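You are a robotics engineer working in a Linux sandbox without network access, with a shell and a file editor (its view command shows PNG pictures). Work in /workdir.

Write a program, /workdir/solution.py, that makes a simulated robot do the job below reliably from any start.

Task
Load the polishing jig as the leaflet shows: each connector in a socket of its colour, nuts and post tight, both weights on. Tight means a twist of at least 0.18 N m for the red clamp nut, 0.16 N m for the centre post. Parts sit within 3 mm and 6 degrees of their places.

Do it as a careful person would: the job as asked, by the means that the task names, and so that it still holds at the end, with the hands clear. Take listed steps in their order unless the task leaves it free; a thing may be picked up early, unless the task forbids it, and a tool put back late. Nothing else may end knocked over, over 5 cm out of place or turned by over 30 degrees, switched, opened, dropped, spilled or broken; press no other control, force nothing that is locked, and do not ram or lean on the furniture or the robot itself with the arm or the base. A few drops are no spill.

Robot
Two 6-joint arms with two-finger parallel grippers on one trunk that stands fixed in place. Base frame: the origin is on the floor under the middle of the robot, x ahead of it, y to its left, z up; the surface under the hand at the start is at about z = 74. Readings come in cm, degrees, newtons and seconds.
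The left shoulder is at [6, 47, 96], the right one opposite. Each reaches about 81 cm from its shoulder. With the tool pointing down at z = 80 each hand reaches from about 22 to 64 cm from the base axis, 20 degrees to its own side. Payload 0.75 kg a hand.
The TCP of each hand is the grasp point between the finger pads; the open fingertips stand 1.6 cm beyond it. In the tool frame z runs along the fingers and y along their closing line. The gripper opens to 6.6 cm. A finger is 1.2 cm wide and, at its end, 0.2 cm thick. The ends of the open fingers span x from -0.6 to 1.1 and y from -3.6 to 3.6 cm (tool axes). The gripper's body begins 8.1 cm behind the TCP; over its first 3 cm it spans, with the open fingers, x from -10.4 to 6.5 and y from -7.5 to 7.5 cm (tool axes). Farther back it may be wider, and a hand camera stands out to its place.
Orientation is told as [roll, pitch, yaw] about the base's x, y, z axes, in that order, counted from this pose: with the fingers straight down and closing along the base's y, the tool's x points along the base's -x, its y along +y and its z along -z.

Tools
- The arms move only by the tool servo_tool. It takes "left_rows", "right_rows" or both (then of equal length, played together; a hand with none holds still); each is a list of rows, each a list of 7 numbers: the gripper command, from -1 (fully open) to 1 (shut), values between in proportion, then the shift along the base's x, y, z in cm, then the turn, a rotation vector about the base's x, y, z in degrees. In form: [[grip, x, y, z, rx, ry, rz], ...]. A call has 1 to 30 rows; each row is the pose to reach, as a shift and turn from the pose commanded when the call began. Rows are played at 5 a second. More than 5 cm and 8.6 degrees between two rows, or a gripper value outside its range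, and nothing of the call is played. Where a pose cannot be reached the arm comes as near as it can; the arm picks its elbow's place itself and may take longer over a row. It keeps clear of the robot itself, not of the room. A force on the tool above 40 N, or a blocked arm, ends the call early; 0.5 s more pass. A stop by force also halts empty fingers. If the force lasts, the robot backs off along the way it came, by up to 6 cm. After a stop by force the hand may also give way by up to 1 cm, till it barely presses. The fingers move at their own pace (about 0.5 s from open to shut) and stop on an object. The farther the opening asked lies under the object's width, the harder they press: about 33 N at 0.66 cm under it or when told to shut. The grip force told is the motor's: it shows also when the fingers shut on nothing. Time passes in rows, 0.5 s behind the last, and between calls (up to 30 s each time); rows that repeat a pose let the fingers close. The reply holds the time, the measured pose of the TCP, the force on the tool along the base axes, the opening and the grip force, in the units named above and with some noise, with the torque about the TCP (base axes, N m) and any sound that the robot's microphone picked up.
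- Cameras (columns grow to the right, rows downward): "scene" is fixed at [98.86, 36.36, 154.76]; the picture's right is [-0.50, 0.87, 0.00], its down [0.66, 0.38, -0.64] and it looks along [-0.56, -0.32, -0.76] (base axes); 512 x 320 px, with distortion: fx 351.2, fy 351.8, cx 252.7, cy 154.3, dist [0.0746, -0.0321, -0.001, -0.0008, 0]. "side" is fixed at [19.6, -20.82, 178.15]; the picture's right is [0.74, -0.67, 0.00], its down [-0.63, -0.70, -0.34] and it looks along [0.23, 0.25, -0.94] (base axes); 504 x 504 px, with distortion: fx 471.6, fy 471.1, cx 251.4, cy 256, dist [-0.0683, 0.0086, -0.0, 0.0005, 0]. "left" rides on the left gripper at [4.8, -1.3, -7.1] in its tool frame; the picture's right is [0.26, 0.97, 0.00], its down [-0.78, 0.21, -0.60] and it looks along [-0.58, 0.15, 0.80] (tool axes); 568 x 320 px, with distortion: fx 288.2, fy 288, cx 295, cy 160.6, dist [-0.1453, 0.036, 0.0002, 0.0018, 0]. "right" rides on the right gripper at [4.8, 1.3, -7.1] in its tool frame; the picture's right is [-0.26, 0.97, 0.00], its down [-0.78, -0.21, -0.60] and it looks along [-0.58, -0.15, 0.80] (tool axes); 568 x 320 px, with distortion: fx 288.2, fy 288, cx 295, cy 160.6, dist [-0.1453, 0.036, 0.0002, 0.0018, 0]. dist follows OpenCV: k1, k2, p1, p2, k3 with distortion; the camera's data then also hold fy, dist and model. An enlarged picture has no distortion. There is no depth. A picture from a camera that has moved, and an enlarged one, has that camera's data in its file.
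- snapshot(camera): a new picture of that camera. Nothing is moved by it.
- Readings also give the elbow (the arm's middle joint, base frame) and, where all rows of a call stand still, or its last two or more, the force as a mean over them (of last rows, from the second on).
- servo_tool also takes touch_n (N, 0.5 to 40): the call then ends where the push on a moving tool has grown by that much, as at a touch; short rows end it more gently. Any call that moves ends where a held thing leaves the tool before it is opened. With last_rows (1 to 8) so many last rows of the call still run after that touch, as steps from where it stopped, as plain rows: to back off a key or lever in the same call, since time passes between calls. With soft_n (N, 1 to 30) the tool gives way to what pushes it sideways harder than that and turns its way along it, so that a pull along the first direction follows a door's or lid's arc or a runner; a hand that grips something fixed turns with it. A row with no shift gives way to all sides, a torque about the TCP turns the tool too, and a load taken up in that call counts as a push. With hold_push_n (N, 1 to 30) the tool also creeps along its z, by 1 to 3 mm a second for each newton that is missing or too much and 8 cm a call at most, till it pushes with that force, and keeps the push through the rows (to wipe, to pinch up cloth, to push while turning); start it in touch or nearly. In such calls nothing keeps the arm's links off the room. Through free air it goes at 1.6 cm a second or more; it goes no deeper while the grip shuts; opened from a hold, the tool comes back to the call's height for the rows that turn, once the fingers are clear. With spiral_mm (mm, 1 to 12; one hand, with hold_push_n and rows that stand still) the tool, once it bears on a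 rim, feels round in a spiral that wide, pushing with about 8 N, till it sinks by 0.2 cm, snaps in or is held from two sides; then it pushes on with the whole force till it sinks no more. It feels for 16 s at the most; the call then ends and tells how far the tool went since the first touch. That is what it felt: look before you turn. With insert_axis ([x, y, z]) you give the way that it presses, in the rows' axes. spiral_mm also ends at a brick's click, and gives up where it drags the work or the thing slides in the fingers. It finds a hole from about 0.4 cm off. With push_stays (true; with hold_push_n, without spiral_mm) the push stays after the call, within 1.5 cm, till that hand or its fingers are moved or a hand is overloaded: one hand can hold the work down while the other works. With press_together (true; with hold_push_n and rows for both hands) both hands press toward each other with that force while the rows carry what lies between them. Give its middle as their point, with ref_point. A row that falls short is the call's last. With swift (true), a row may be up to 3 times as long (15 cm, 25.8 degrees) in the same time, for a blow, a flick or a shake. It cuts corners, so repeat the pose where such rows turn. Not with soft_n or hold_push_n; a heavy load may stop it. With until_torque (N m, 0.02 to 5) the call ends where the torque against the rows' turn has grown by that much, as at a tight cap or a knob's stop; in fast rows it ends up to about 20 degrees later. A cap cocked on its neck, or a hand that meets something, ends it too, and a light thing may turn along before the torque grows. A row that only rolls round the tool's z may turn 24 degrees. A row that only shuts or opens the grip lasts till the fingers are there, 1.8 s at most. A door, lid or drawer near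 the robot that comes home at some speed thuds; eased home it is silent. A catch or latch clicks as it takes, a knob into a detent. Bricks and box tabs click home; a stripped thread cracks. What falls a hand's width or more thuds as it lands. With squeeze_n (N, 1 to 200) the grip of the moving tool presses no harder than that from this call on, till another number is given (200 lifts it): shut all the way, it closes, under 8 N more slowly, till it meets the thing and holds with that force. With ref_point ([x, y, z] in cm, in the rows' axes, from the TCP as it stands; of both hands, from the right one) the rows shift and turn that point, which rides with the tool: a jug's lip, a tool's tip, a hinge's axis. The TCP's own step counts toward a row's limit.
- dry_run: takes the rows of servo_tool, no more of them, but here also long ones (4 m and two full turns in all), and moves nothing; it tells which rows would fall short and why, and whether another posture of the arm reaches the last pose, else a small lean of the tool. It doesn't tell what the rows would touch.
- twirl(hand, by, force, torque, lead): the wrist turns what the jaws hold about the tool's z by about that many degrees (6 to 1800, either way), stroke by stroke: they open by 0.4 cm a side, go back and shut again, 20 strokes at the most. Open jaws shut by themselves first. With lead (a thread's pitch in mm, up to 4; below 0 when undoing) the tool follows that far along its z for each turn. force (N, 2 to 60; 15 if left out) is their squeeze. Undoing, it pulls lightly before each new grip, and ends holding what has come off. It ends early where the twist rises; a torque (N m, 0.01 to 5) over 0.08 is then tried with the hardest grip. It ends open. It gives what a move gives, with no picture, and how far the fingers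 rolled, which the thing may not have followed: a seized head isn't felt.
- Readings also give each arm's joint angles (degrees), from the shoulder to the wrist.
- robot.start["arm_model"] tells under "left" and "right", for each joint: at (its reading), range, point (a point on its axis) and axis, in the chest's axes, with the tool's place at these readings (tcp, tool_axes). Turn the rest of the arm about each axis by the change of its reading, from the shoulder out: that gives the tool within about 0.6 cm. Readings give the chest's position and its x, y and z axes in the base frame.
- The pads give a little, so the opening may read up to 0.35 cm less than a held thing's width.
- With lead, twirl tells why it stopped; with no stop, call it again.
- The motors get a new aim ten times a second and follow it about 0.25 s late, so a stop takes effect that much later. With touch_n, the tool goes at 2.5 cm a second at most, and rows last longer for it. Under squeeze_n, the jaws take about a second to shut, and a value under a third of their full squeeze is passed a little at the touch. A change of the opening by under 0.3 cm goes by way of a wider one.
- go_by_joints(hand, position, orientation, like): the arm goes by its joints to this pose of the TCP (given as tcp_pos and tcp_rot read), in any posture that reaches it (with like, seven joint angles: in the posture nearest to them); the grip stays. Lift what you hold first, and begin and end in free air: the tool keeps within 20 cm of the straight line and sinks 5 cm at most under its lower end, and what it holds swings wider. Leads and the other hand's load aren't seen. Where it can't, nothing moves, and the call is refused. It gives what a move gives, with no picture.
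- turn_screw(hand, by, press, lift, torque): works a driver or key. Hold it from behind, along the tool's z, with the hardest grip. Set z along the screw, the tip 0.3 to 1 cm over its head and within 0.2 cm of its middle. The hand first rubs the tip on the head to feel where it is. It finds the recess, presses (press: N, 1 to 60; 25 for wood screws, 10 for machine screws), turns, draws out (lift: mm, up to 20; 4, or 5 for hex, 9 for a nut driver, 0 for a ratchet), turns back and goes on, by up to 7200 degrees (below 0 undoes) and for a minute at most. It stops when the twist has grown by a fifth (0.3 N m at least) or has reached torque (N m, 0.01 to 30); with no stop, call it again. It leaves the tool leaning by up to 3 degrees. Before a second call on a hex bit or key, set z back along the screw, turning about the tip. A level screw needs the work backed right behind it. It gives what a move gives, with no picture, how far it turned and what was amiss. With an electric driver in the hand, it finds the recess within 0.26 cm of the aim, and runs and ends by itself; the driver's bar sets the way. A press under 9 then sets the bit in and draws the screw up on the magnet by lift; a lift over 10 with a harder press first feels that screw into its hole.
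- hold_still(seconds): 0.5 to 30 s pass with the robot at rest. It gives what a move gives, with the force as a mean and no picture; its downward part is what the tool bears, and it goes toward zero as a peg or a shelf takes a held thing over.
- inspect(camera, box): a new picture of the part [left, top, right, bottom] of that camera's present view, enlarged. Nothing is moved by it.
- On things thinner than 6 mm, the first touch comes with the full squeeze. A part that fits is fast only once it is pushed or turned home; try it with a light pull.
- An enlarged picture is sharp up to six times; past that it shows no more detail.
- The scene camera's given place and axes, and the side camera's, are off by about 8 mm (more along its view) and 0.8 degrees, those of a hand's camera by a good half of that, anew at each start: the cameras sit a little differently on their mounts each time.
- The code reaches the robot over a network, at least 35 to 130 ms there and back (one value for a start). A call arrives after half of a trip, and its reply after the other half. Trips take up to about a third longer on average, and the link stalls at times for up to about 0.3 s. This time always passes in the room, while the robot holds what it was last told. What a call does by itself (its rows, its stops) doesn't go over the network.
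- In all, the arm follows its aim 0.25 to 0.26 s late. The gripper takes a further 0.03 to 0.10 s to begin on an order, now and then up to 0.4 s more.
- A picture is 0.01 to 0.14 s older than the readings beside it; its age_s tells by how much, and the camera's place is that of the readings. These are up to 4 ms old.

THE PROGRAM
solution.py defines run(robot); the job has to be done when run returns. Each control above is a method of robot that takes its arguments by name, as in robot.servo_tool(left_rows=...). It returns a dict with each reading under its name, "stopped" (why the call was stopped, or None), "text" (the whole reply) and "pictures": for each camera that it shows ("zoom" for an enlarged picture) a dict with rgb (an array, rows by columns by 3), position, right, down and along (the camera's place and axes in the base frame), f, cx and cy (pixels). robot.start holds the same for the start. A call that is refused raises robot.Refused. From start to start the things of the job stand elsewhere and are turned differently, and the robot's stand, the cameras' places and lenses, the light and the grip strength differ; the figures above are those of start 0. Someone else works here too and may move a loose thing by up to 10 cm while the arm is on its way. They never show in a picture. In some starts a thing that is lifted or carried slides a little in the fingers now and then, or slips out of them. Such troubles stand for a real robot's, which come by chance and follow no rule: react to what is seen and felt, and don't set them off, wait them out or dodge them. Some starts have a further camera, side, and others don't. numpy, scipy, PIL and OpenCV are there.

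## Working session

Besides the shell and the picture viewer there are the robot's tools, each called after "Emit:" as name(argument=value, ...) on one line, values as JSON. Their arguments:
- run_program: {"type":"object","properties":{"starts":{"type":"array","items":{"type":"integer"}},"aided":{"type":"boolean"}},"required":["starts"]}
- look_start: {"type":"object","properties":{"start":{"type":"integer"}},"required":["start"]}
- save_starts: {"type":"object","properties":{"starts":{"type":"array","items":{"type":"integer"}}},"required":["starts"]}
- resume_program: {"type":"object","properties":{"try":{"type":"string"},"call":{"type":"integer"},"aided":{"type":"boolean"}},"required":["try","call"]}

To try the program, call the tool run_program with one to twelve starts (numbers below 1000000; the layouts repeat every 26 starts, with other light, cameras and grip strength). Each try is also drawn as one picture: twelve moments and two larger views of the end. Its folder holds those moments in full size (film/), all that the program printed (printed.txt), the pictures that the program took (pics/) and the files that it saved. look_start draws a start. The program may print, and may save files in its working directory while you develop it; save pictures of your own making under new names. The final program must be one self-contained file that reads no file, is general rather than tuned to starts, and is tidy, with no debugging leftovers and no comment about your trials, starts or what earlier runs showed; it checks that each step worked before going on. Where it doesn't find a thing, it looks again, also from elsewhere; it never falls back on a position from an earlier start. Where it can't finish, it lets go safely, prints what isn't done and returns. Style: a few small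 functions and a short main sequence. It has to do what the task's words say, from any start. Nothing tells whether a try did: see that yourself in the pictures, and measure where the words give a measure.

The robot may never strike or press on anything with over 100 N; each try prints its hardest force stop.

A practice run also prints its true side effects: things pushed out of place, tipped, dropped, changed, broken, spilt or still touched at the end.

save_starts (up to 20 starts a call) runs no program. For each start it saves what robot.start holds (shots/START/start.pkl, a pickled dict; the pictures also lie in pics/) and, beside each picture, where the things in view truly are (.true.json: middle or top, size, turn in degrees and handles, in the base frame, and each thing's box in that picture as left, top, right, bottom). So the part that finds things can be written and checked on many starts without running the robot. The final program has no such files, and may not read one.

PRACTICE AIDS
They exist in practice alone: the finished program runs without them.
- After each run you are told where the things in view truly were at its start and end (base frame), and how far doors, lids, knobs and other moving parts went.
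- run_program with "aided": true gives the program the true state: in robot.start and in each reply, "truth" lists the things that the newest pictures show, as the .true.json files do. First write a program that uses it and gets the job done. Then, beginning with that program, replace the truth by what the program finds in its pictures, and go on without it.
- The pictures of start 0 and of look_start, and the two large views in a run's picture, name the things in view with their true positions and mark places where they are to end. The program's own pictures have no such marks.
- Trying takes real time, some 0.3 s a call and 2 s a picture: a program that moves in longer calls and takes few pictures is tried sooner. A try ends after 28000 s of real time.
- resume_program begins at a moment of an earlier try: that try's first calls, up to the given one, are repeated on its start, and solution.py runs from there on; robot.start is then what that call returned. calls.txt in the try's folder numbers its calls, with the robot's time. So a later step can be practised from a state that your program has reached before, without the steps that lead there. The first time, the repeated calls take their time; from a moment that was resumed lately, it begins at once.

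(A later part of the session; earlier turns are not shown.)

```bash
cd /workdir; cat src/f_plan.py src/g_move.py
```

```text
# ---------------------------------------------------------------- choosing grasps

AZIMUTHS, SLANTS = np.arange(0, 360, 15), np.arange(-180, 180, 5)
BACK = pose((0, 0, -7))
DETOUR, GRAZE = 5, -0.15


class Grips:
    """The ways to hold a kind of part: from any azimuth about its axis, at any slant to it.

    Where the jaws meet a flat side askew, they turn the part square as they shut.
    """

    def __init__(self, height, depth, widths, alike, lying, skews=0):
        self.point, self.lying = UP * height, lying
        self.poses = spin(2, AZIMUTHS)[:, None] @ pose(self.point) @ spin(1, -SLANTS) @ DOWN @ pose(TIP * (-1, 0, 0))
        self.poses = self.poses @ pose(-UP * depth)
        self.widths, self.skews = np.resize(widths, len(AZIMUTHS)), np.resize(skews, len(AZIMUTHS))
        self.spans, self.square = self.widths + 0.05 * np.abs(self.skews), (AZIMUTHS - self.skews) % 360 // 15
        self.turns = np.arange(0, 360, alike)


GRIPS = {"bar": Grips(0.45, 1.2, [1.8, 1.8, 1.8, 1.8, 0, 0, 5.6, 0, 0, 1.8, 1.8, 1.8], 180, 90,
                      [0, 15, 30, 45, 0, 0, 0, 0, 0, -45, -30, -15]),
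         "nut": Grips(2.55, 0.8, 2.56, 15, 75), "post": Grips(7.3, 0.8, 2.96, 15, 85),
         "weight": Grips(0.7, 0.9, 4.78, 15, 90), **{colour: Grips(3.3, 1.15, 0.53, 180, 90) for colour in PLASTIC}}


def gape(width):
    """The opening with which the fingers go round a part."""
    return round(min(width + 1.3, OPEN), 2)


def clearance(shape, poses, things):
    """How far a shape stays from the things at each of these poses."""
    least, skin, back = np.full(len(poses), 9.0), carry(poses, shape.skin), inv(poses)
    low, high = skin.min(axis=(0, 1)) - 2, skin.max(axis=(0, 1)) + 2
    for thing in things:
        points = carry(thing.T, thing.shape.skin)
        if (points.min(axis=0) < high).all() and (points.max(axis=0) > low).all():
            least = np.minimum(least, thing.shape.clearance(carry(inv(thing.T), skin)).min(axis=1))
            points = points[((points > low) & (points < high)).all(axis=1)]
            least = np.minimum(least, shape.clearance(carry(back, points)).min(axis=1, initial=9))
    return least


def height_of(shape, poses):
    """How high a shape's lowest point lies above the table."""
    return (poses[..., 2, :3] @ shape.skin.T).min(axis=-1) + poses[..., 2, 3] - TABLE


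def tools_for(part, T):
    """The tool's pose for every grasp on a part at T, with the fingertips kept off what it rests on."""
    tools = T @ GRIPS[part.kind].poses
    tips = carry(tools, TIP + [(-0.51, 0, 0), (0.51, 0, 0)])[..., 2].min(axis=-1) - TABLE
    tools[..., 2, 3] += np.clip(height_of(part.shape, T) + 0.17 - tips, 0, 0.9)
    return tools


def elbow_room(hand, tools, span, others):
    """How free the fingers and the palm are at these tool poses and on the way there, in the fingers' measure."""
    free = np.full(len(tools), 9.0)
    for shape, back in ((jaws(gape(span)), 0), (hand.palm, 0), (jaws(round(span, 2)), 0), (jaws(gape(span)), 2),
                        (hand.palm, 6)):
        able = free > GRAZE
        if able.any():
            poses = tools[able] @ pose(-UP * back)
            least = clearance(shape, poses, others)
            if shape is hand.palm:
                least = np.minimum(least, height_of(shape, poses)) - 0.5
                least = np.minimum(least / 3, least)
            free[able] = np.where(height_of(shape, poses) > 0.05, np.minimum(free[able], least), GRAZE)
    return free


def grasp_costs(hand, part, T, others):
    """How awkward each grasp on a part at T is for a hand: infinite where it cannot be done."""
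    grips, tools = GRIPS[part.kind], tools_for(part, T)
    costs = np.full(tools.shape[:2], np.inf)
    for span in np.unique(grips.spans[grips.spans > 0]):
        able = (tools[..., 2, 2] < -0.2) & (np.abs(tools[..., 2, 1]) < 0.2) & (grips.spans == span)[:, None]
        able[able] = hand.true.room(tools[able]) > 1
        if able.any():
            some = tools[able]
            room = np.min([hand.true.room(poses) for poses in (some, raised(some, 4), some @ BACK)], axis=0)
            free, elbow = elbow_room(hand, some, span, others), hand.true.joints(some)[:, 2]
            cost = 3 * np.exp(-room / 7) + 2 * np.exp((30 - elbow) / 12) + 5 * np.exp(-free / 0.17) + 3 * some[:, 2, 2]
            costs[able] = np.where((room > 0.5) & (free > GRAZE), cost + 3 + (span > 5), np.inf)
    return costs + (np.abs(SLANTS - 50) > 45) + np.abs(grips.skews)[:, None] / 15


def placings(hands, part, T, others, turns):
    """The poses of a part at T, turned about its axis, with the costs [pose, hand, azimuth, slant] of holding it."""
    costs = np.array([grasp_costs(hand, part, T, others) for hand in hands], np.float32)
    return T @ spin(2, turns), np.array([np.roll(costs, -turn // 15, axis=1) for turn in turns])


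def free_spots(part, others, count):
    """Places on the table that both hands reach well, with more room about them for a taller part."""
    spots = np.array(list(product(np.arange(29, 52, 1.5), np.arange(-30, 30, 1.5), [TABLE])))
    taken = cKDTree(np.concatenate([carry(thing.T, thing.shape.skin)[:, :2] for thing in others if thing is not STAND]))
    room = np.minimum(taken.query(spots[:, :2])[0], max(7, part.shape.high[2]))
    room[np.any([t.shape.clearance(carry(inv(t.T), spots + 0.3 * UP)) < 0 for t in others], axis=0)] = 0
    chosen = []
    for k in np.argsort(0.4 * np.abs(spots[:, 1]) + 0.6 * np.abs(spots[:, 0] - 36) - 2.5 * room):
        if room[k] > 3 and len(chosen) < count and all(norm(spots[k] - other) > 7 for other in chosen):
            chosen.append(spots[k])
    return chosen


def resting(part, spot, heading, tilt):
    """The pose of a part that touches the table at that tilt, with its grip over the spot."""
    T = pose(spot) @ spin(2, heading) @ spin(1, tilt) @ pose(-GRIPS[part.kind].point)
    return raised(T, -height_of(part.shape, T))


def stopovers(hands, part, others):
    """Poses in which to set a part down on the table, the costs of doing so, and those of taking it up again."""
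    lying, tilt = GRIPS[part.kind].lying, tilt_of(part.T)
    ways = [(spot, 0, 0, 0) for spot in free_spots(part, others, 5)]
    if tilt > 45 and part.kind not in ("bar", "weight"):
        ways += [(spot, heading, lying + 28 * (tilt > 120), lying)
                 for spot, *_ in ways[:3] for heading in range(0, 360, 30)]
    found = []
    for spot, heading, let_go, rest in ways:
        poses, put = placings(hands, part, resting(part, spot, heading, let_go), others, AZIMUTHS)
        take = put if rest == let_go else placings(hands, part, resting(part, spot, heading, rest), others, AZIMUTHS)[1]
        found.append((poses, put[:, :, GRIPS[part.kind].square], take))
    return [np.concatenate(column) for column in zip(*found)]


def plan(hands, part, seat, things, stops=(0, 3)):
    """The cost of a part's way to its seat with so few to so many stopovers, and its next leg: hand, grasp and end."""
    grips, others = GRIPS[part.kind], [thing for thing in things if thing is not part]
    picks = placings(hands, part, part.T, others, np.zeros(1, int))[1][0]
    ends, last = placings(hands, part, seat.T, others, grips.turns)
    costs = last = np.max([np.roll(last, k, axis=2) for k in range(4 if seat.threaded else 1)], axis=0)[:, :, grips.square]
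    if stops[1]:
        poses, put, take = stopovers(hands, part, others)
        ends = np.r_[ends, poses]
        for _ in range(stops[1]):
            onward = (take + costs.min(axis=0)).min(axis=(1, 2, 3), keepdims=True)
            costs = np.r_[last, put + onward + DETOUR]
    total = picks + costs
    total[:len(last) * stops[0]] = np.inf
    end, hand, azimuth, slant = np.unravel_index(total.argmin(), total.shape)
    return total.min(), hands[hand], (azimuth, slant), ends[end]


def hardship(hands, part, things):
    """The cost of the best grasp on a part, up to a limit."""
    others = [thing for thing in things if thing is not part]
    return min(20, *(grasp_costs(hand, part, part.T, others).min() for hand in hands))


def in_the_way(hands, part, seats, things):
    """Whether a part will be hard to reach when its turn comes, or makes another part or a seat so."""
    turn = max(k for k, seat in enumerate(seats) if seat.kind == part.kind)
    others = [thing for thing in things if thing is not part]
    near = [thing for thing in others + seats[:turn] if thing.kind in GRIPS
            and norm(gap(thing.T, part.T)[:2]) < 5 + 1.3 * part.shape.high[2]]
    return hardship(hands, part, others + seats[:turn]) > max(hardship(hands, part, others) + 2, 5) or any(
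        hardship(hands, thing, things) > hardship(hands, thing, others) + 3 for thing in near)


def nearest_stopover(hand, things):
    """A pose in which a hand can leave its load on the table."""
    part, others = hand.held, [thing for thing in things if thing is not hand.held]
    part.T = hand.tool @ hand.hold
    poses, put, _ = stopovers([hand], part, others)
    misfit = norm(gap(GRIPS[part.kind].poses.reshape(-1, 4, 4), inv(hand.hold)))
    return poses[put.reshape(len(poses), -1)[:, misfit.argmin()].argmin()]


# ---------------------------------------------------------------- moving

FINE = np.array([0.05, 0.05, 0.15, 1.2, 1.2, 1.5])
ROUTES = sorted(product((0, 2, 4, 7, 10, 14, 19), (0, 12, 25, 40)), key=lambda route: route[0] + 0.3 * route[1])


def eased(count):
    s = np.linspace(0, 1, count + 1)[1:]
    return s * s * (3 - 2 * s)


def ramp(start, end, pace):
    return start + np.outer(eased(int(np.abs(end - start).max() / pace) + 2), end - start)


def leeway(hand, joints, things):
    """How far the hand and its load stay from everything along a path of joint angles."""
    tools = hand.true.tool(joints)
    others = [thing for thing in things if thing is not hand.held]
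    bodies = [(piece.shape, tools @ inv(hand.tool) @ piece.T) for piece in hand.body()]
    return min(np.minimum(clearance(shape, poses, others), height_of(shape, poses)).min() - 0.5 * (shape is hand.palm)
               for shape, poses in bodies)


def travel(hand, goal, things):
    """Go through free air to a tool pose, lifted and drawn in as far as the things on the way ask."""
    start, end, found = hand.joints, hand.true.joints(goal), []
    if np.abs(end - start).max() < 1:
        return
    need = min(1.5, leeway(hand, np.array([start, end]), things) + 0.5)
    for lift, draw in ROUTES:
        up, back = np.array([0, -lift, 0, 0, 0, 0]), np.array([0, -0.6, 1, 0, 0, 0]) * draw
        stops = [start, start + up, start + up + back, end + up + back, end + up, end]
        legs = [ramp(a, b, 4) for a, b in zip(stops, stops[1:]) if np.abs(b - a).max() > 0]
        found.append((leeway(hand, np.concatenate(legs[1:-1] if lift else legs), things), legs))
        if found[-1][0] >= need:
            break
    free, legs = max(found, key=lambda route: route[0])
    if free < 0:
        raise Trouble("the way is blocked")
    hand.follow(np.concatenate(legs))


def glide(hand, goal, pace=1.0):
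    """Go straight to a tool pose, so many cm a row."""
    start = hand.tool
    step = gap(goal, start)
    path = np.array([nudge(start, s * step) for s in eased(int(max(norm(step[:3]) / pace, norm(step[3:]) / 4)) + 2)])
    hand.follow(hand.true.joints(path))


def settle(hand, goal, point, slack=FINE):
    """Trim till a point that rides with the tool is where the goal puts it."""
    for _ in range(6):
        if norm(gap(hand.tool @ point, goal @ point) / slack) < 1.6 or not hand.trim(goal, point, slack):
            break


def set_jaws(hand, opening):
    hand.grip = float(np.clip(1 - 2 * opening / OPEN, -1, 1))
    hand.play([hand.aim] * 2)


def parking(hand):
    return pose((34, -46 * hand.side, 102)) @ DOWN


def park(hands, things):
    for hand in hands:
        if norm(gap(hand.tool, parking(hand))[:3]) > 3:
            travel(hand, parking(hand), things)


def outlook(hand, target, things, turn, slant, far, roll=0, floor=TABLE):
    """A free pose in reach from which the camera sees a target, so many degrees round from the shoulder's side."""
    outward = unit((target - hand.true.foot[:3, 3]) * (1, 1, 0))
    T = spin(2, heading_of(outward) + turn) @ spin(1, -slant) @ DOWN @ spin(2, roll)
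    T[:3, 3] = target - carry(T @ hand.mount, (0, -0.2 * far, far))
    T[2, 3] = max(T[2, 3], floor)
    for _ in range(25):
        if hand.true.room(T) < 3:
            T = pose(-outward) @ T
        elif leeway(hand, hand.true.joints(T[None]), things) < 2:
            T = raised(T, 1)
        else:
            return T
    return None
```

```bash
cd /workdir; cat src/h_survey.py src/j_main.py
```

```text
# ---------------------------------------------------------------- finding things on the table

LOOKOUTS = [(25, 20, 30), (40, 10, -30), (30, 45, 75), (45, 25, -15), (25, 55, 75), (40, 30, -30), (25, 5, -15)]
TURNS = (0, 22, -22)

# What gives a thing away: its kind, a patch's tint, length and width, the height on the thing's axis where
# the patch's middle lies, and the ways it may rest (heading from the patch's long side, tilt, roll).
FLAT = [(0, 0, 0)]
SIGNS = [("jig", "white", (9.5, 16), (8, 15), 0, FLAT),
         ("rack", "white", (11, 15), (7.5, 11), 0.6, FLAT),
         ("nut rest", "white", (15, 18.5), (4, 7), 0.6, FLAT),
         ("post rest", "white", (4.3, 6.3), (4, 6), 0.6, FLAT),
         ("weight", "gold", (3.9, 6), (3.3, 5.5), 1.2, FLAT),
         ("nut", "red", (1.9, 5.5), (1.3, 3.6), 2, [*FLAT, (0, 180, 0), *product(range(0, 360, 60), [75], [0])]),
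         ("bar", "black", (4.5, 7.5), (0.8, 3.4), 0.4, [*FLAT, (90, 90, 90)]),
         ("post", "white", (2, 4.2), (1.7, 3.6), 7.7, FLAT),
         ("post", "odd", (7, 14), (0.8, 4), 5.8, [(0, 85, 0), (180, 85, 0)]),
         ("post", "odd", (5, 25), (1.2, 5), 0, FLAT),
         *[(colour, colour, (0.7, 3.8), (0.5, 1.8), 1.3, [*product((0, 45, 90, 135), [0], [0]),
                                                          *product((0, 180), [90], (0, 90))]) for colour in PLASTIC]]


def tints(rgb):
    """Masks of a picture's colours, with the green mat as the measure of brightness and cast."""
    rgb = cv2.GaussianBlur(rgb, (0, 0), 0.7)
    hue, saturation, value = cv2.split(cv2.cvtColor(rgb, cv2.COLOR_RGB2HSV))
    green = (np.abs(hue - 150) < 17) & (saturation > 0.35) & (value > 0.15)
    mat = np.median(rgb[green], axis=0) if green.mean() > 0.02 else GREEN
    hue, saturation, value = cv2.split(cv2.cvtColor((rgb / mat * GREEN / GREEN[1]).astype(np.float32), cv2.COLOR_RGB2HSV))
    vivid, yellow = (saturation > 0.42) & (value > 0.3), (np.abs(hue - 48) < 22) & (value > 0.55)
    return {"red": vivid & (np.abs(hue - 180) > 160), "blue": vivid & (np.abs(hue - 232) < 22),
            "teal": vivid & (np.abs(hue - 186) < 17), "black": (value < 0.55) & (saturation * value < 0.17),
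            "gold": yellow & (saturation > 0.25), "beige": yellow & (saturation > 0.14),
            "white": (saturation < 0.25) & (value > 0.85), "odd": ~green | (np.abs(value - 1) > 0.25)}


def disc(radius):
    return cv2.getStructuringElement(cv2.MORPH_ELLIPSE, (2 * radius + 1,) * 2)


def grown(mask, radius):
    return cv2.dilate(mask.astype(np.uint8), disc(radius)) > 0


class Overview:
    """A wide picture in which the known things are set apart from the new."""

    def __init__(self, eye, things, points=None):
        self.eye, self.view = eye, eye.view(points)
        self.tints = tints(self.view.rgb)
        self.grid = np.dstack(np.meshgrid(*map(np.arange, self.view.size)))
        self.hidden = grown(self.expect(eye.body()[:1])[1], 6)
        self.hidden[[0, -1]] = self.hidden[:, [0, -1]] = True
        self.explain(things)

    def expect(self, things):
        """The picture that these things would give, and where they would be in it."""
        coarse = self.grid[::2, ::2]
        _, colour, which = render(self.view, things, coarse.reshape(-1, 2) + 0.5)
        layers = np.c_[colour, which >= 0].astype(np.float32).reshape(*coarse.shape[:2], 4)
        layers = cv2.resize(layers, self.view.size.tolist(), interpolation=cv2.INTER_NEAREST)
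        return layers[..., :3], layers[..., 3] > 0

    def explain(self, things):
        """Keep, of each tint, what the known things do not account for."""
        colour, _ = self.expect(things)
        anything = np.isnan(colour[..., 0]) | self.expect([t for t in things if t.kind in ("leaflet", "stand")])[1]
        known = tints(np.nan_to_num(colour))
        self.new = {tint: mask & ~grown(known[tint] | anything, 4) for tint, mask in self.tints.items()}

    def patches(self, tint, level, smooth):
        """Whole patches of a tint as they would lie at a level: outline, pose of the middle, length and width."""
        filled = np.zeros(self.hidden.shape, np.uint8)
        outlines = lambda mask: cv2.findContours(mask, cv2.RETR_EXTERNAL, cv2.CHAIN_APPROX_NONE)[0]
        cv2.drawContours(filled, outlines((self.new[tint] & ~self.hidden).astype(np.uint8)), -1, 1, -1)
        rim = grown(self.hidden, 1)
        for outline in outlines(cv2.morphologyEx(filled, cv2.MORPH_OPEN, disc(smooth))):
            pixels = outline[:, 0]
            (x, y), (a, b), angle = cv2.minAreaRect(self.view.on_level(pixels, level)[:, :2].astype(np.float32))
            if 21 < x < 82 and abs(y) < 58 and rim[pixels[:, 1], pixels[:, 0]].mean() < 0.12:
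                yield outline, pose((x, y, level)) @ spin(2, angle + 90 * (b > a)), max(a, b), min(a, b)

    def leaflets(self):
        """Poses of the leaflet, from the lower edge of a large white patch and either end of it."""
        table = self.view.on_level(self.grid, TABLE)
        sheet = self.new["white"] & ~self.hidden & (table[..., 0] < 85) & (np.abs(table[..., 1]) < 45)
        for outline in cv2.findContours(sheet.astype(np.uint8), cv2.RETR_EXTERNAL, cv2.CHAIN_APPROX_NONE)[0]:
            points = table[outline[:, 0, 1], outline[:, 0, 0], :2].astype(np.float32)
            if cv2.contourArea(points) > 170:
                corners = cv2.approxPolyDP(cv2.convexHull(points), 0.7, True)[:, 0]
                sides = [(a, b) for a, b in zip(corners, np.roll(corners, -1, axis=0)) if a[1] - b[1] > 10]
                if sides:
                    a, b = min(sides, key=lambda side: abs(side[0][0] - side[1][0]) / (side[0][1] - side[1][1]))
                    turn = spin(2, heading_of(a - b) - 90)
                    yield [pose((*end, TABLE)) @ turn @ pose((0, y, 0)) for end, y in ((a, -21), (b, 21))]

    def guesses(self, kind):
        """For each patch that might be a thing of that kind, the poses it could have."""
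        if kind == "leaflet":
            yield from self.leaflets()
        for _, tint, lengths, widths, height, rests in (sign for sign in SIGNS if sign[0] == kind):
            marks = [spin(2, a) @ spin(1, b) @ spin(2, c) @ pose(-UP * height) for a, b, c in rests]
            levels = [-height_of(SHAPES[kind], mark) for mark in marks]
            for outline, T, length, width in self.patches(tint, levels[0], 4 if tint == "white" else 1):
                if lengths[0] < length < lengths[1] and widths[0] < width < widths[1]:
                    if kind == "jig":
                        T = self.toward_blue(outline, T)
                    elif height == 0:
                        T = T @ pose((np.sign(carry(inv(T), self.view.T[:3, 3])[0]) * (length / 2 - 1), 0, 0))
                    if T is not None:
                        yield [self.slid(T, level - levels[0]) @ mark for mark, level in zip(marks, levels)]

    def toward_blue(self, outline, T):
        """The pose of the jig's plate with this outline, turned to its blue sockets."""
        inside = cv2.fillConvexPoly(np.zeros(self.hidden.shape, np.uint8), cv2.convexHull(outline), 1)
        blue = self.view.on_level(self.grid[self.tints["blue"] & grown(inside, 4)], PLATE_TOP + 0.8)
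        if len(blue) < 20 or self.tints["black"][grown(inside, 6) & (inside == 0)].mean() < 0.4:
            return None
        (x, y), _ = cv2.minEnclosingCircle(self.view.on_level(outline[:, 0], PLATE_TOP)[:, :2].astype(np.float32))
        return pose((x, y, PLATE_TOP)) @ spin(2, heading_of((blue.min(axis=0) + blue.max(axis=0)) / 2 - (x, y, 0)))

    def slid(self, T, height):
        """T moved along the line of sight till it is so much higher."""
        ray = self.view.T[:3, 3] - T[:3, 3]
        return pose(ray * height / ray[2]) @ T

    def rested(self, shape, T, things):
        """T moved along the line of sight till the shape rests on the table or on what lies there."""
        T = self.slid(T, -height_of(shape, T))
        poses = np.array([self.slid(T, height) for height in np.arange(0, 3.5, 0.1)])
        points = carry(poses, shape.skin)
        free = np.all([thing.shape.clearance(carry(inv(thing.T), points)).min(axis=1) > -0.09
                       for thing in things if thing.kind in ("jig", "rack", "nut rest", "post rest")] + [poses[:, 3, 3]], axis=0)
        return poses[free.argmax()]

    def identify(self, kind, guesses, things):
        """The fit of a thing of that kind to a close picture, if one of the guesses leads to a good one."""
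        eye, shape, loose = self.eye, SHAPES[kind], kind in GRIPS
        guesses = [self.rested(shape, T, things) if loose else T for T in guesses]
        view = eye.view(np.concatenate([carry(T, shape.edges[:, :3]) for T in guesses]), 1.2)
        unsure = eye.unsure(guesses[0]).diagonal()
        ray = gap(self.slid(guesses[0], 1), guesses[0])
        doubt = spread(0.35, 0.35, 0.02, 0, 0, 5) + np.outer(ray, ray) * (unsure[2] + 0.04) + np.diag(unsure * (0, 0, 0, 1, 1, 0))
        others = eye.body()[:1] + things
        fits = [find([view], shape, T, doubt, others, loose=spread(0.2, 0.2, 0, 12, 12, 15) if loose else None) for T in guesses]
        fit = max(fits, key=lambda fit: fit.score * fit.count ** 0.25)
        if fit.score < (0.68 if loose else 0.55) or fit.count < 60:
            return None
        if loose:
            fit.T = self.rested(shape, fit.T, things)
        return fit


def connectors_in(rack, hand, things):
    """The connectors that stand in a rack, each known by the colour that shows where its body should be."""
    view = hand.view(carry(rack.T, rack.shape.skin), 3)
    masks, found = tints(view.rgb), []
    dummies = [Thing(SHAPES["blue"], rack.T @ holder) for holder in HOLDERS]
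    pixels = np.dstack(np.meshgrid(*(np.arange(0, n, 2) for n in view.size))).reshape(-1, 2)
    _, colour, which = render(view, [*dummies, rack, *hand.body()[:1]], pixels)
    for k, dummy in enumerate(dummies):
        x, y = pixels[(which == k) & ~np.isnan(colour[:, 0])].T
        shares = {name: masks["gold" if name == "beige" else name][y, x].sum() for name in PLASTIC}
        name = max(shares, key=shares.get)
        if shares[name] > 0.2 * len(x):
            found.append(Thing(SHAPES[name], dummy.T, name, rack))
    return found


def lookouts(hand, things, turn):
    """Take a hand from one high place to the next, turned so far from its usual heading, and give the overviews."""
    set_jaws(hand, OPEN)
    for x, y, heading in LOOKOUTS:
        travel(hand, pose((x, -y * hand.side, 106)) @ spin(2, (heading + turn) * hand.side) @ DOWN, things)
        yield Overview(hand, things)


def overviews(hands, things):
    """Wide pictures by both hands and by the onlooker, in rounds that differ."""
    for turn in TURNS:
        for hand in hands:
            yield from lookouts(hand, things, turn)
            park([hand], things)
        for x, y in product((38, 62), (-34, 0, 34)):
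            yield Overview(hands[0].onlooker, things, rectangle(34, 44, TABLE) + (x, y, 0))


def survey(hands, things, wanted):
    """Look over the table till it holds the wanted number of things of each kind."""
    missing = lambda: [kind for kind in wanted if sum(thing.kind == kind for thing in things) < wanted[kind]]
    for overview in overviews(hands, things) if missing() else ():
        for kind in wanted:
            sought = lambda: kind in missing() and (overview.eye in hands or kind in GRIPS)
            for guesses in list(overview.guesses(kind)) if sought() else ():
                fit = overview.identify(kind, guesses, things) if sought() else None
                if fit and all(norm(gap(fit.T, other.T)[:3]) > 1.5 for other in things if other.kind == kind):
                    things.append(Thing(SHAPES[kind], fit.T, kind))
                    if kind == "rack":
                        things += connectors_in(things[-1], overview.eye, things)
                    overview.explain(things)
        if not missing():
            break
    park(hands, things)


# ---------------------------------------------------------------- teaching the arms their errors

HIGH_LOOKS = [(0, 15, 30, 0), (-45, 15, 30, 0), (0, 15, 28, -35), (0, 15, 28, 35), (45, 20, 30, 0)]
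LOW_LOOKS = [(0, 25, 19, 0), (-50, 25, 19, 0), (-25, 15, 18, -30), (25, 15, 18, 30), (55, 25, 19, 0), (20, 45, 19, 0)]


def study(hand, jig, things, looks, floor):
    """Look at the jig from several sides, learning from each look."""
    for turn, slant, far, roll in looks:
        goal = outlook(hand, jig.T[:3, 3], things, turn * hand.side, slant, far, roll, floor)
        if goal is not None:
            travel(hand, goal, things)
            fit = hand.sight(jig, hand.unsure(jig.T), things, spread(0.5, 0.5, 0.5, 1, 1, 1))
            if fit.score > 0.75 and fit.count > 200:
                hand.learn(fit, jig)
    travel(hand, parking(hand), things)


def first_sight(hand):
    """Find the camera's mount, and then the jig as the untaught arm sees it."""
    mounted = False
    for turn in TURNS:
        for overview in lookouts(hand, [STAND], turn):
            if not mounted and hand.find_mount():
                mounted, overview = True, Overview(hand, [STAND])
            for guesses in overview.guesses("jig") if mounted else ():
                fit = overview.identify("jig", guesses, [])
                if fit and fit.score > 0.8:
                    return fit
    raise Trouble("the jig was not found")


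def find_jig(hands):
    """Find the jig and teach both arms on it, so that they agree on where things are."""
    jig = None
    for hand in hands:
        fit = first_sight(hand)
        jig = jig or Thing(SHAPES["jig"], pose((*fit.T[:2, 3], PLATE_TOP)) @ spin(2, heading_of(fit.T[:, 0])), "jig")
        hand.learn(fit, jig)
        study(hand, jig, [STAND, jig], HIGH_LOOKS, TABLE + 17)
        if len(hand.lessons) < 4:
            raise Trouble("the jig was not seen well")
        if hand is hands[0]:
            x, y, _, _, _, turn = hand.true.errors[14:]
            jig.T = hand.told.foot @ spin(2, -turn) @ pose((-x, -y, 0)) @ inv(hand.told.foot) @ jig.T
            hand.refit(jig)
    return jig


# ---------------------------------------------------------------- the job

WANTED = {"leaflet": 1, "rack": 1, "nut rest": 1, "post rest": 1, "weight": 2, "nut": 3, "bar": 3, "post": 1,
          **dict.fromkeys(PLASTIC, 2)}


def clearing_leg(hands, seats, things):
    """A leg that takes a part out of the way, if one has to be: the hand, grasp, end and part."""
    loose = [part for part in things if part.kind in GRIPS and not part.base and not part.cleared]
    for part in sorted(loose, key=lambda part: -part.shape.high[2]):
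        if in_the_way(hands, part, seats, things):
            cost, *leg = plan(hands, part, next(seat for seat in seats if seat.kind == part.kind), things, (1, 3))
            if np.isfinite(cost):
                return *leg, part
        part.cleared = True
    return None


def next_leg(hands, seat, things):
    """The next leg of the part that is easiest to bring to a seat: the hand, grasp, end and part."""
    parts = [part for part in things if part.kind == seat.kind and part.base is not seat.base]
    if not parts:
        raise Trouble("no such part was found")
    legs = [(*plan(hands, part, seat, things, (0, 0)), part) for part in parts]
    if min(leg[0] for leg in legs) > DETOUR + 3:
        legs = [(*plan(hands, part, seat, things), part) for part in parts]
    cost, *leg = min(legs, key=lambda leg: leg[0])
    if not np.isfinite(cost):
        raise Trouble("no way to reach it")
    return leg


def clear_off(hands, things):
    """Put down what the hands hold, and take them out of the way."""
    for hand in hands:
        with suppress(Trouble):
            if hand.held and hand.holds():
                glide(hand, raised(hand.tool, 6))
                hand.swing(hand.joints)
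                set_down(hand, nearest_stopover(hand, things), things)
        hand.held = None
        with suppress(Trouble):
            if hand.tool[2, 3] < TABLE + 20:
                set_jaws(hand, gape(hand.width))
                glide(hand, hand.tool @ BACK)
        with suppress(Trouble):
            park([hand], things)
        with suppress(Trouble):
            hand.swing(hand.told.joints(parking(hand)))


def recover(hands, part, things):
    """Clear off, forget where a part was, along with its rack if it stood in one, and look for it anew."""
    clear_off(hands, things)
    wanted = {kind: count if kind in GRIPS else sum(thing.kind == kind for thing in things)
              for kind, count in WANTED.items()}
    if part:
        gone = part.base if part.base and part.base.kind == "rack" else part
        things[:] = [thing for thing in things if gone not in (thing, thing.base)]
    with suppress(Trouble):
        survey(hands, things, wanted)


def fill(hands, seats, things):
    """Bring a part to the first of the open seats and fasten it, by as many legs and tries as it takes."""
    hand, seat = hands[0], seats[0]
    for _ in range(12):
        part = seat.part
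        try:
            if not part:
                hand, grip, end, part = clearing_leg(hands, seats, things) or next_leg(hands, seat, things)
                park([other for other in hands if other is not hand], things)
                if not pick(hand, part, grip, things):
                    continue
                if norm(gap(end, seat.T)[:3]) > 0.1:
                    set_down(hand, end, things)
                    continue
                seat.T = end
                insert(hand, seat, things)
            return fasten(hands, hand, seat, things)
        except Trouble as trouble:
            print(f"Trouble with {seat.name}: {trouble}.")
            recover(hands, None if seat.part else part, things)
    raise Trouble("it did not work in several tries")


def get_ready(hands, things):
    """Find the jig and all other things, and teach the arms. Tells the jig."""
    for hand in hands:
        hand.swing(hand.told.joints(parking(hand)))
    jig = find_jig(hands)
    things.append(jig)
    hands[0].onlooker.views(jig, jig.T[None, :3, 3], things)
    for wanted in ({"leaflet": 1}, {"rack": 1}, WANTED):
        survey(hands, things, wanted)
    for hand in hands:
        study(hand, jig, things, LOW_LOOKS, TABLE)
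    return jig


def run(robot):
    onlooker = Onlooker(robot)
    hands, things, seats = [Hand(robot, name, onlooker) for name in ("left", "right")], [STAND], []
    try:
        seats = seats_of(get_ready(hands, things))
        while seats:
            fill(hands, seats, things)
            seats.pop(0)
        print("The jig is loaded.")
    except Trouble as trouble:
        print(f"Stopped: {trouble}. Not done: {', '.join(seat.name for seat in seats) or 'the whole job'}.")
    clear_off(hands, things)
```

```bash
cd /workdir; cat src/i_skills.py; cat mk.sh; cat dev/x2.py dev/x3.py
```

```text
# ---------------------------------------------------------------- taking and leaving parts

PLAY = spread(0.12, 0.12, 0.08, 0.2, 0.2, 0.6)
SLID = spread(0.3, 0.3, 0.03, 0.5, 0.5, 3)
KNOCKED = spread(0.5, 0.5, 0.2, 8, 8, 10)


def locate(hand, part, things):
    """Correct a loose part's pose from a new picture, first that of the rack if it stands in one."""
    rack = part.base
    if rack and not hand.spot(rack, hand.unsure(rack.T) + SLID, things):
        raise Trouble("the rack is not where it was")
    doubt = spread(0.08, 0.08, 0.03, 0.5, 0.5, 2) if rack else hand.unsure(part.T) + SLID
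    if not hand.spot(part, doubt, things, None if rack else KNOCKED):
        raise Trouble("the part is not where it was")


def pick(hand, part, grip, things):
    """Take a part with that grasp. Tells False if it lies so differently that another grasp may be needed."""
    grips, planned = GRIPS[part.kind], part.T
    grasp = lambda: tools_for(part, part.T)[grip]
    hand.width = grips.widths[grip[0]]
    set_jaws(hand, gape(grips.spans[grip[0]]))
    travel(hand, grasp() @ BACK, things)
    locate(hand, part, things)
    if norm(gap(part.T, planned) / (0.8, 0.8, 0.8, 8, 8, 8)) > 1:
        return False
    glide(hand, grasp() @ pose((0, 0, -2.5)))
    if not hand.spot(part, spread(0.05, 0.05, 0.02, 0.3, 0.3, 1), things):
        raise Trouble("the part is not where it was")
    glide(hand, grasp(), 0.6)
    settle(hand, grasp(), pose(TIP))
    set_jaws(hand, 0)
    part.T = part.T @ spin(2, grips.skews[grip[0]])
    hand.take(part)
    glide(hand, raised(hand.tool, 3), 0.6)
    hand.feel(things)
    return True


def let_go(hand):
    """Open the fingers round the load."""
    hand.held.T, hand.held = hand.tool @ hand.hold, None
    set_jaws(hand, gape(hand.width))


def set_down(hand, end, things):
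    """Leave the load on the table at that pose."""
    part, goal = hand.held, lambda height: raised(end @ inv(hand.hold), height)
    travel(hand, goal(3), things)
    hand.feel(things)
    glide(hand, goal(0.5), 0.6)
    settle(hand, goal(0.4), hand.hold)
    hand.tap(1.2)
    let_go(hand)
    glide(hand, hand.tool @ BACK)
    if not hand.spot(part, SLID, things, KNOCKED):
        raise Trouble("it did not stay where it was put")
    part.cleared = True


# ---------------------------------------------------------------- fitting parts to the jig

PECKS = [np.zeros(3)] * 3 + [carry(spin(2, 137.5 * k), (0.055 * np.sqrt(k), 0, 0)) for k in range(1, 15)]


class Seat(Thing):
    """Where a part belongs, how far above that it first meets the jig, and whether it is screwed down."""

    def __init__(self, name, kind, jig, local, entry):
        super().__init__(SHAPES[kind], jig.T @ local, kind, jig)
        self.name, self.entry, self.threaded, self.part = name, entry, kind in ("nut", "post"), None


def seats_of(jig):
    """All seats, in the leaflet's order."""
    stations = STATIONS.items()
    return [*(Seat(f"a {c} connector", c, jig, at @ socket, 1.1) for c, at in stations for socket in SOCKETS),
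            *(Seat(f"the bar on the {c} connectors", "bar", jig, raised(at, 2.46), 2.14) for c, at in stations),
            *(Seat(f"the nut at the {c} connectors", "nut", jig, raised(at, 3.26), 0.6) for c, at in stations),
            Seat("the centre post", "post", jig, np.eye(4), 0.6),
            Seat("the lower weight", "weight", jig, pose(UP * 7.68), 3.92),
            Seat("the upper weight", "weight", jig, pose(UP * 9.08), 2.52)]


def sight_jig(hand, jig, things, doubt=None):
    """Correct the jig's pose to where this hand sees it. Tells whether enough of it was in view."""
    fit = hand.sight(jig, PLAY + hand.unsure(jig.T) if doubt is None else doubt, things)
    if fit.score > 0.7 and fit.count > 120:
        jig.T = fit.T
    return fit.score > 0.7 and fit.count > 120


def approach(hand, goal, jig, things):
    """Come to a tool pose over the jig by way of one, further back, from which the jig is seen."""
    behind = -unit((goal() @ hand.mount)[:3, 2] * (1, 1, 0))
    marks = carry(jig.T, jig.shape.edges[::10, :3])
    for far in range(3, 24, 2):
        T = pose(behind * far + UP * 1.5) @ goal()
        if hand.true.room(T) > 2 and hand.camera.shows(marks, T @ hand.mount) > 0.8 \
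                and leeway(hand, hand.true.joints(T[None]), things) > 0.8:
            travel(hand, T, things)
            sight_jig(hand, jig, things)
            break
    travel(hand, goal(), things)
    sight_jig(hand, jig, things, PLAY / 3)


def peck(hand, goal):
    """Hover with the load just over where the goal puts it, and come down lightly."""
    drift = hand.drift()
    over = pose(drift * 0.2 / drift[2]) @ goal
    glide(hand, raised(over, 0.1), 0.6)
    settle(hand, over, hand.hold)
    hand.tap(0.65)


def sink(hand, goal):
    """Press the load down toward a goal till it stays. Tells how far above the goal that is."""
    above = lambda: gap(hand.tool @ hand.hold, goal @ hand.hold)[2]
    stalls = 0
    while stalls < 2:
        height = above()
        hand.trim(raised(goal, max(height - 0.35 - 0.25 * stalls, -0.3 - 0.2 * stalls)), hand.hold, FINE, pressing=True)
        stalls = stalls + 1 if height - above() < 0.1 else 0
    return above()


def miss_of(hand, seat, things):
    """How far beside and how high above its seat the load is seen."""
    hand.feel(things, seat.base)
    miss = gap(hand.tool @ hand.hold, seat.T)
    return norm(miss[:2]), miss[2]


def slides_home(hand, seat, things):
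    """Press a load home if it has entered. Tells whether it is home."""
    return miss_of(hand, seat, things)[1] < seat.entry - 0.15 and sink(hand, seat.T @ inv(hand.hold)) < 0.3


def catches(hand, seat, things):
    """Turn a load onto its thread if it stands on the stud. Tells whether it stays there; if not, it is turned free."""
    on_stud = lambda: np.all(np.less(miss_of(hand, seat, things), (0.2, seat.entry + 0.1)))
    turned = 45 * on_stud()
    if turned:
        orbit(hand, hand.held, raised(hand.tool, -0.08), -turned, 4)
        if on_stud():
            return True
    orbit(hand, hand.held, hand.tool, turned + 15, 4)
    return False


def insert(hand, seat, things):
    """Peck round the seat till the load goes on, and leave it there."""
    jig, part = seat.base, hand.held
    goal = lambda height=seat.entry + 0.9: raised(seat.T @ inv(hand.hold), height)
    approach(hand, goal, jig, things)
    for aside in PECKS:
        hand.feel(things, jig)
        if hand.true.room(goal()) < 0.5:
            break
        peck(hand, pose(aside) @ goal(seat.entry))
        if (catches if seat.threaded else slides_home)(hand, seat, things):
            let_go(hand)
            part.rest_on(jig)
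            seat.part = part
            return glide(hand, hand.tool @ BACK)
        glide(hand, raised(hand.tool, 0.7), 0.6)
    raise Trouble("it would not go on")


def gauge(hand, seat, things):
    """How high a seat's part stands over it; None if the part is not seen upright there."""
    part = seat.part
    sight_jig(hand, seat.base, things, PLAY)
    part.T = raised(seat.T, gap(part.T, seat.T)[2])
    views = hand.onlooker.views(seat.base, carry(part.T, part.shape.edges[:, :3]), hand.body() + things)
    fit = hand.sight(part, spread(0.04, 0.04, 0.3, 1.5, 1.5, 2), things, views=views)
    if fit.score < 0.55 or fit.count < 30 or tilt_of(inv(seat.T) @ fit.T) > 5:
        return None
    part.T = raised(seat.T, gap(fit.T, seat.T)[2])
    return gap(fit.T, seat.T)[2]


def stands(hand, seat, things, highest):
    """Whether a seat's part is seen on it, at most so high, with looks from elsewhere if the first leaves doubt."""
    seen = False
    for turn in (None, -40, 40, 0):
        if turn is not None:
            goal = outlook(hand, seat.T[:3, 3], things, turn, 20, 20)
            if goal is None:
                continue
            travel(hand, goal, things)
        height = gauge(hand, seat, things)
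        seen = seen or height is not None
        if height is not None and -0.25 < height < highest:
            return True
    if not (seen and seat.threaded):
        seat.part = None
    return False


# ---------------------------------------------------------------- screwing

LOADED, TIGHT = 0.24, 0.34


def widest_arc(hands, seat, things):
    """Hand and slant for the longest clockwise stroke on a seat's part, and the azimuths where it starts and ends."""
    others, arcs = [thing for thing in things if thing is not seat.part], []
    for hand in hands:
        costs = grasp_costs(hand, seat.part, pose(seat.T[:3, 3]), others)
        costs[np.abs(hand.true.joints(pose(seat.T[:3, 3]) @ GRIPS[seat.kind].poses)[..., 5]) > 140] = np.inf
        worst = np.maximum.accumulate([np.roll(costs, k, axis=0) for k in range(10)])
        worth = np.where(worst < 7, 15 * np.arange(10)[:, None, None] - 4 * worst, -np.inf)
        steps, azimuth, slant = np.unravel_index(worth.argmax(), worth.shape)
        arcs.append((worth.max(), hand, slant, AZIMUTHS[azimuth], AZIMUTHS[azimuth] - 15 * steps))
    worth, *arc = max(arcs, key=lambda arc: arc[0])
    if worth < 0:
        raise Trouble("no room to turn it")
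    return arc


def orbit(hand, part, start, angle, pace=6):
    """Turn the tool from a pose about the upright through a part. Tells the twist that it then reads."""
    centre = pose(part.T[:3, 3])
    turns = spin(2, np.linspace(0, angle, int(abs(angle) / pace) + 2)[1:])
    hand.follow(hand.true.joints(centre @ turns @ inv(centre) @ start))
    return hand.reply[hand.name + "_torque"][2]


def stroke(hand, part, grasp, first, last, step):
    """Grip a part and turn it clockwise in steps, till it is tight or the arc ends. Tells the twists on the way."""
    settle(hand, grasp(first), pose(TIP), FINE * 2)
    set_jaws(hand, 0)
    if not hand.holds():
        raise Trouble("the fingers missed it")
    twists, azimuth = [0.0], first
    while azimuth > last and twists[-1] < TIGHT:
        twists.append(orbit(hand, part, grasp(azimuth), -step))
        azimuth -= step
    set_jaws(hand, gape(hand.width))
    part.T = raised(part.T, (azimuth - first) / 3600)
    orbit(hand, part, grasp(azimuth), first - azimuth, 7)
    return twists


def screw(hand, seat, slant, first, last, things):
    """Turn a seat's part down its thread, in small steps near the end, till two strokes running find it tight."""
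    part, tight = seat.part, 0
    grasp = lambda azimuth: pose(part.T[:3, 3]) @ spin(2, azimuth) @ GRIPS[part.kind].poses[0, slant]
    hand.width = GRIPS[part.kind].widths[0]
    set_jaws(hand, gape(hand.width))
    approach(hand, lambda: grasp(first) @ BACK, seat.base, things)
    glide(hand, grasp(first), 0.8)
    for turned in range(0, 3300, first - last):
        if turned % 450 < first - last:
            height = gauge(hand, seat, things)
            if height is not None and height > max(seat.entry + 0.15 - turned / 3600, 0.25):
                raise Trouble("it does not go down its thread")
        near = tight or gap(part.T, seat.T)[2] < 0.09
        twists = stroke(hand, part, grasp, first, last, 15 if near else first - last)
        tight = tight + 1 if max(twists) > TIGHT or min(twists[1:]) > LOADED else 0
        if tight == 2:
            return glide(hand, hand.tool @ BACK)
    raise Trouble("it did not get tight")


def fasten(hands, hand, seat, things):
    """Screw a seat's part down if it is threaded, and make sure that it sits there."""
    if seat.threaded:
        if not stands(hand, seat, things, seat.entry + 0.2):
            raise Trouble("it is not on its thread")
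        hand, *arc = widest_arc(hands, seat, things)
        park([other for other in hands if other is not hand], things)
        screw(hand, seat, *arc, things)
    if not stands(hand, seat, things, 0.22):
        raise Trouble("it does not sit right")
    seat.part.T = seat.T
#!/bin/bash
cat src/*.py dev/hook.py "$@" > solution.py; python3 -m py_compile solution.py
START={}
KIND={'clamp bar':'bar','red clamp nut':'nut','centre post':'post','ring weight':'weight','blue stub connector':'blue','teal stub connector':'teal','beige stub connector':'beige','connector rack':'rack'}
run1=run
def run(robot):
    t=time.process_time()
    try: run1(Spy(robot))
    finally: dump(); print('cpu',round(time.process_time()-t),'pics',len(PICS))
def outside(robot,cam,P,half):
    c=Camera(type('R',(),dict(start=START or robot.start)),cam); c.robot=robot; r=c.take(c.T,np.array([P],float),half); snap(View(r))
def save(name,hands,things):
    pickle.dump(dict(n=len(LOG),on={k:v for k,v in hands[0].onlooker.__dict__.items() if k!='robot'},hands=[{k:v for k,v in h.__dict__.items() if k in("width",'aim','joints','opening','grip','heading','lags','doubt','mount','told_mount','hold','mounts','lessons')}|dict(errors=h.true.errors,held=things.index(h.held) if h.held else None,camera={k:v for k,v in h.camera.__dict__.items() if k!='robot'}) for h in hands],things=[(t.kind,t.T,things.index(t.base) if t.base else None) for t in things],cleared=[t.cleared for t in things]),open(f'state_{name}.pkl','wb')); print('CHECKPOINT',name,len(LOG))
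def restore(robot,path):
    START.update(pickle.load(open('/workdir/shots/%d/start.pkl'%(int(path.split('start')[1].split('/')[0])%26),'rb')))
    d=pickle.load(open(path,'rb')); hands=[]; on=Onlooker.__new__(Onlooker); on.__dict__.update(d['on']); on.robot=robot
    things=[STAND if k=='stand' else Thing(SHAPES[k],T,k) for k,T,b in d['things']]
    for t,c in zip(things,d.get('cleared',[])): t.cleared=c
    for t,(k,T,b) in zip(things,d['things']):
        if b is not None: t.rest_on(things[b])
    for name,v in zip(('left','right'),d['hands']):
        h=Hand.__new__(Hand); h.robot,h.name,h.side=robot,name,1 if name=='right' else -1
        h.told,h.true,h.palm=Linkage(h.side),Linkage(h.side,v.pop('errors')),palm_shape(h.side)
        h.camera=Camera.__new__(Camera); h.camera.__dict__.update(v.pop('camera')); h.camera.robot=robot; h.onlooker=on
        h.__dict__.update(v); h.held=None if h.held is None else things[h.held]; hands.append(h)
    return hands,things
import inspect as _insp
def trace(name,show=lambda *a,**k:''):
    f=globals()[name]
    def g(*a,**k):
        t=time.process_time(); print(f'> {name} c{len(LOG)}',show(*a,**k))
        r=f(*a,**k)
        return r
    globals()[name]=g
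def after(name,show):
    f=globals()[name]
    def g(*a,**k):
        r=f(*a,**k); print(f'  < {name} c{len(LOG)}',show(r,*a,**k)); return r
    globals()[name]=g
trace('pick',lambda h,p,g,t:f'{h.name} {p.kind} az{AZIMUTHS[g[0]]} sl{SLANTS[g[1]]} {p.T[:3,3]} tilt {tilt_of(p.T):.0f}')
trace('insert',lambda h,s,t:f'{s.name} az{heading_of(h.tool[:,2]):.0f}')
trace('set_down',lambda h,e,t:f'{e[:3,3]} tilt {tilt_of(e):.0f}'); trace('survey',lambda h,t,w:[k for k in w if sum(x.kind==k for x in t)<w[k]])
after('peck',lambda r,h,g:f'{gap(h.tool@h.hold,g@h.hold)}')
after('sink',lambda r,h,g:f'{gap(h.tool@h.hold,g@h.hold)}')
after('gauge',lambda r,*a:r if r is None else round(r,2))
after('widest_arc',lambda r,*a:(r[0].name,SLANTS[r[1]],r[2],r[3]))
after('next_leg',lambda r,*a:f'cpu {time.process_time():.0f}')
_orbit=orbit
def orbit(hand,part,start,angle,*a):
    r=_orbit(hand,part,start,angle,*a)
    if angle<0: print(f'  orbit c{len(LOG)} to {heading_of(hand.tool[:,2]):.0f}',np.array(hand.reply[hand.name+'_torque']),hand.opening)
    return r
_fill=fill; DONE=[]
def fill(hands,seats,things):
    print(f'== {seats[0].name} c{len(LOG)} t{LOG[-1]["o"].get("time_s") if LOG else 0}'); _fill(hands,seats,things); DONE.append(1); save(f's{len(DONE)}',hands,things); dump()
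_ready=get_ready
def get_ready(hands,things):
    j=_ready(hands,things); save('survey',hands,things); print('THINGS',*[f'{t.kind}{t.T[:3,3].round(1).tolist()}/{tilt_of(t.T):.0f}' for t in things]); return j
after('clearing_leg',lambda r,*a:r and (r[3].kind,r[2][:3,3]))
after('miss_of',lambda r,*a:np.array(r))
after('stands',lambda r,*a:r)
trace('recover'); trace('screw'); trace('stroke',lambda h,p,g,a,b,s:f'{a} {b} {s}')
TROUBLES=[]; _recover=recover
class Enough(Exception): pass
def recover(hands,part,things):
    TROUBLES.append(1); dump()
    if len(TROUBLES)>MOST or len(LOG)>2600: print('Stopped by dev'); raise Enough
    _recover(hands,part,things); print('THINGS',*[f'{t.kind}{t.T[:3,3].round(1).tolist()}/{tilt_of(t.T):.0f}' for t in things if t.kind in GRIPS])
MOST=6
_run2=run
def run(robot):
    with suppress(Enough): _run2(robot)
def resume(robot,path,first):
    hands,things=restore(robot,path); jig=next(t for t in things if t.kind=='jig'); DONE.extend([0]*first)
    seats=seats_of(jig)
    for k in range(first,len(seats)): fill(hands,seats[k:],things)
    print('The jig is loaded.'); clear_off(hands,things)
```

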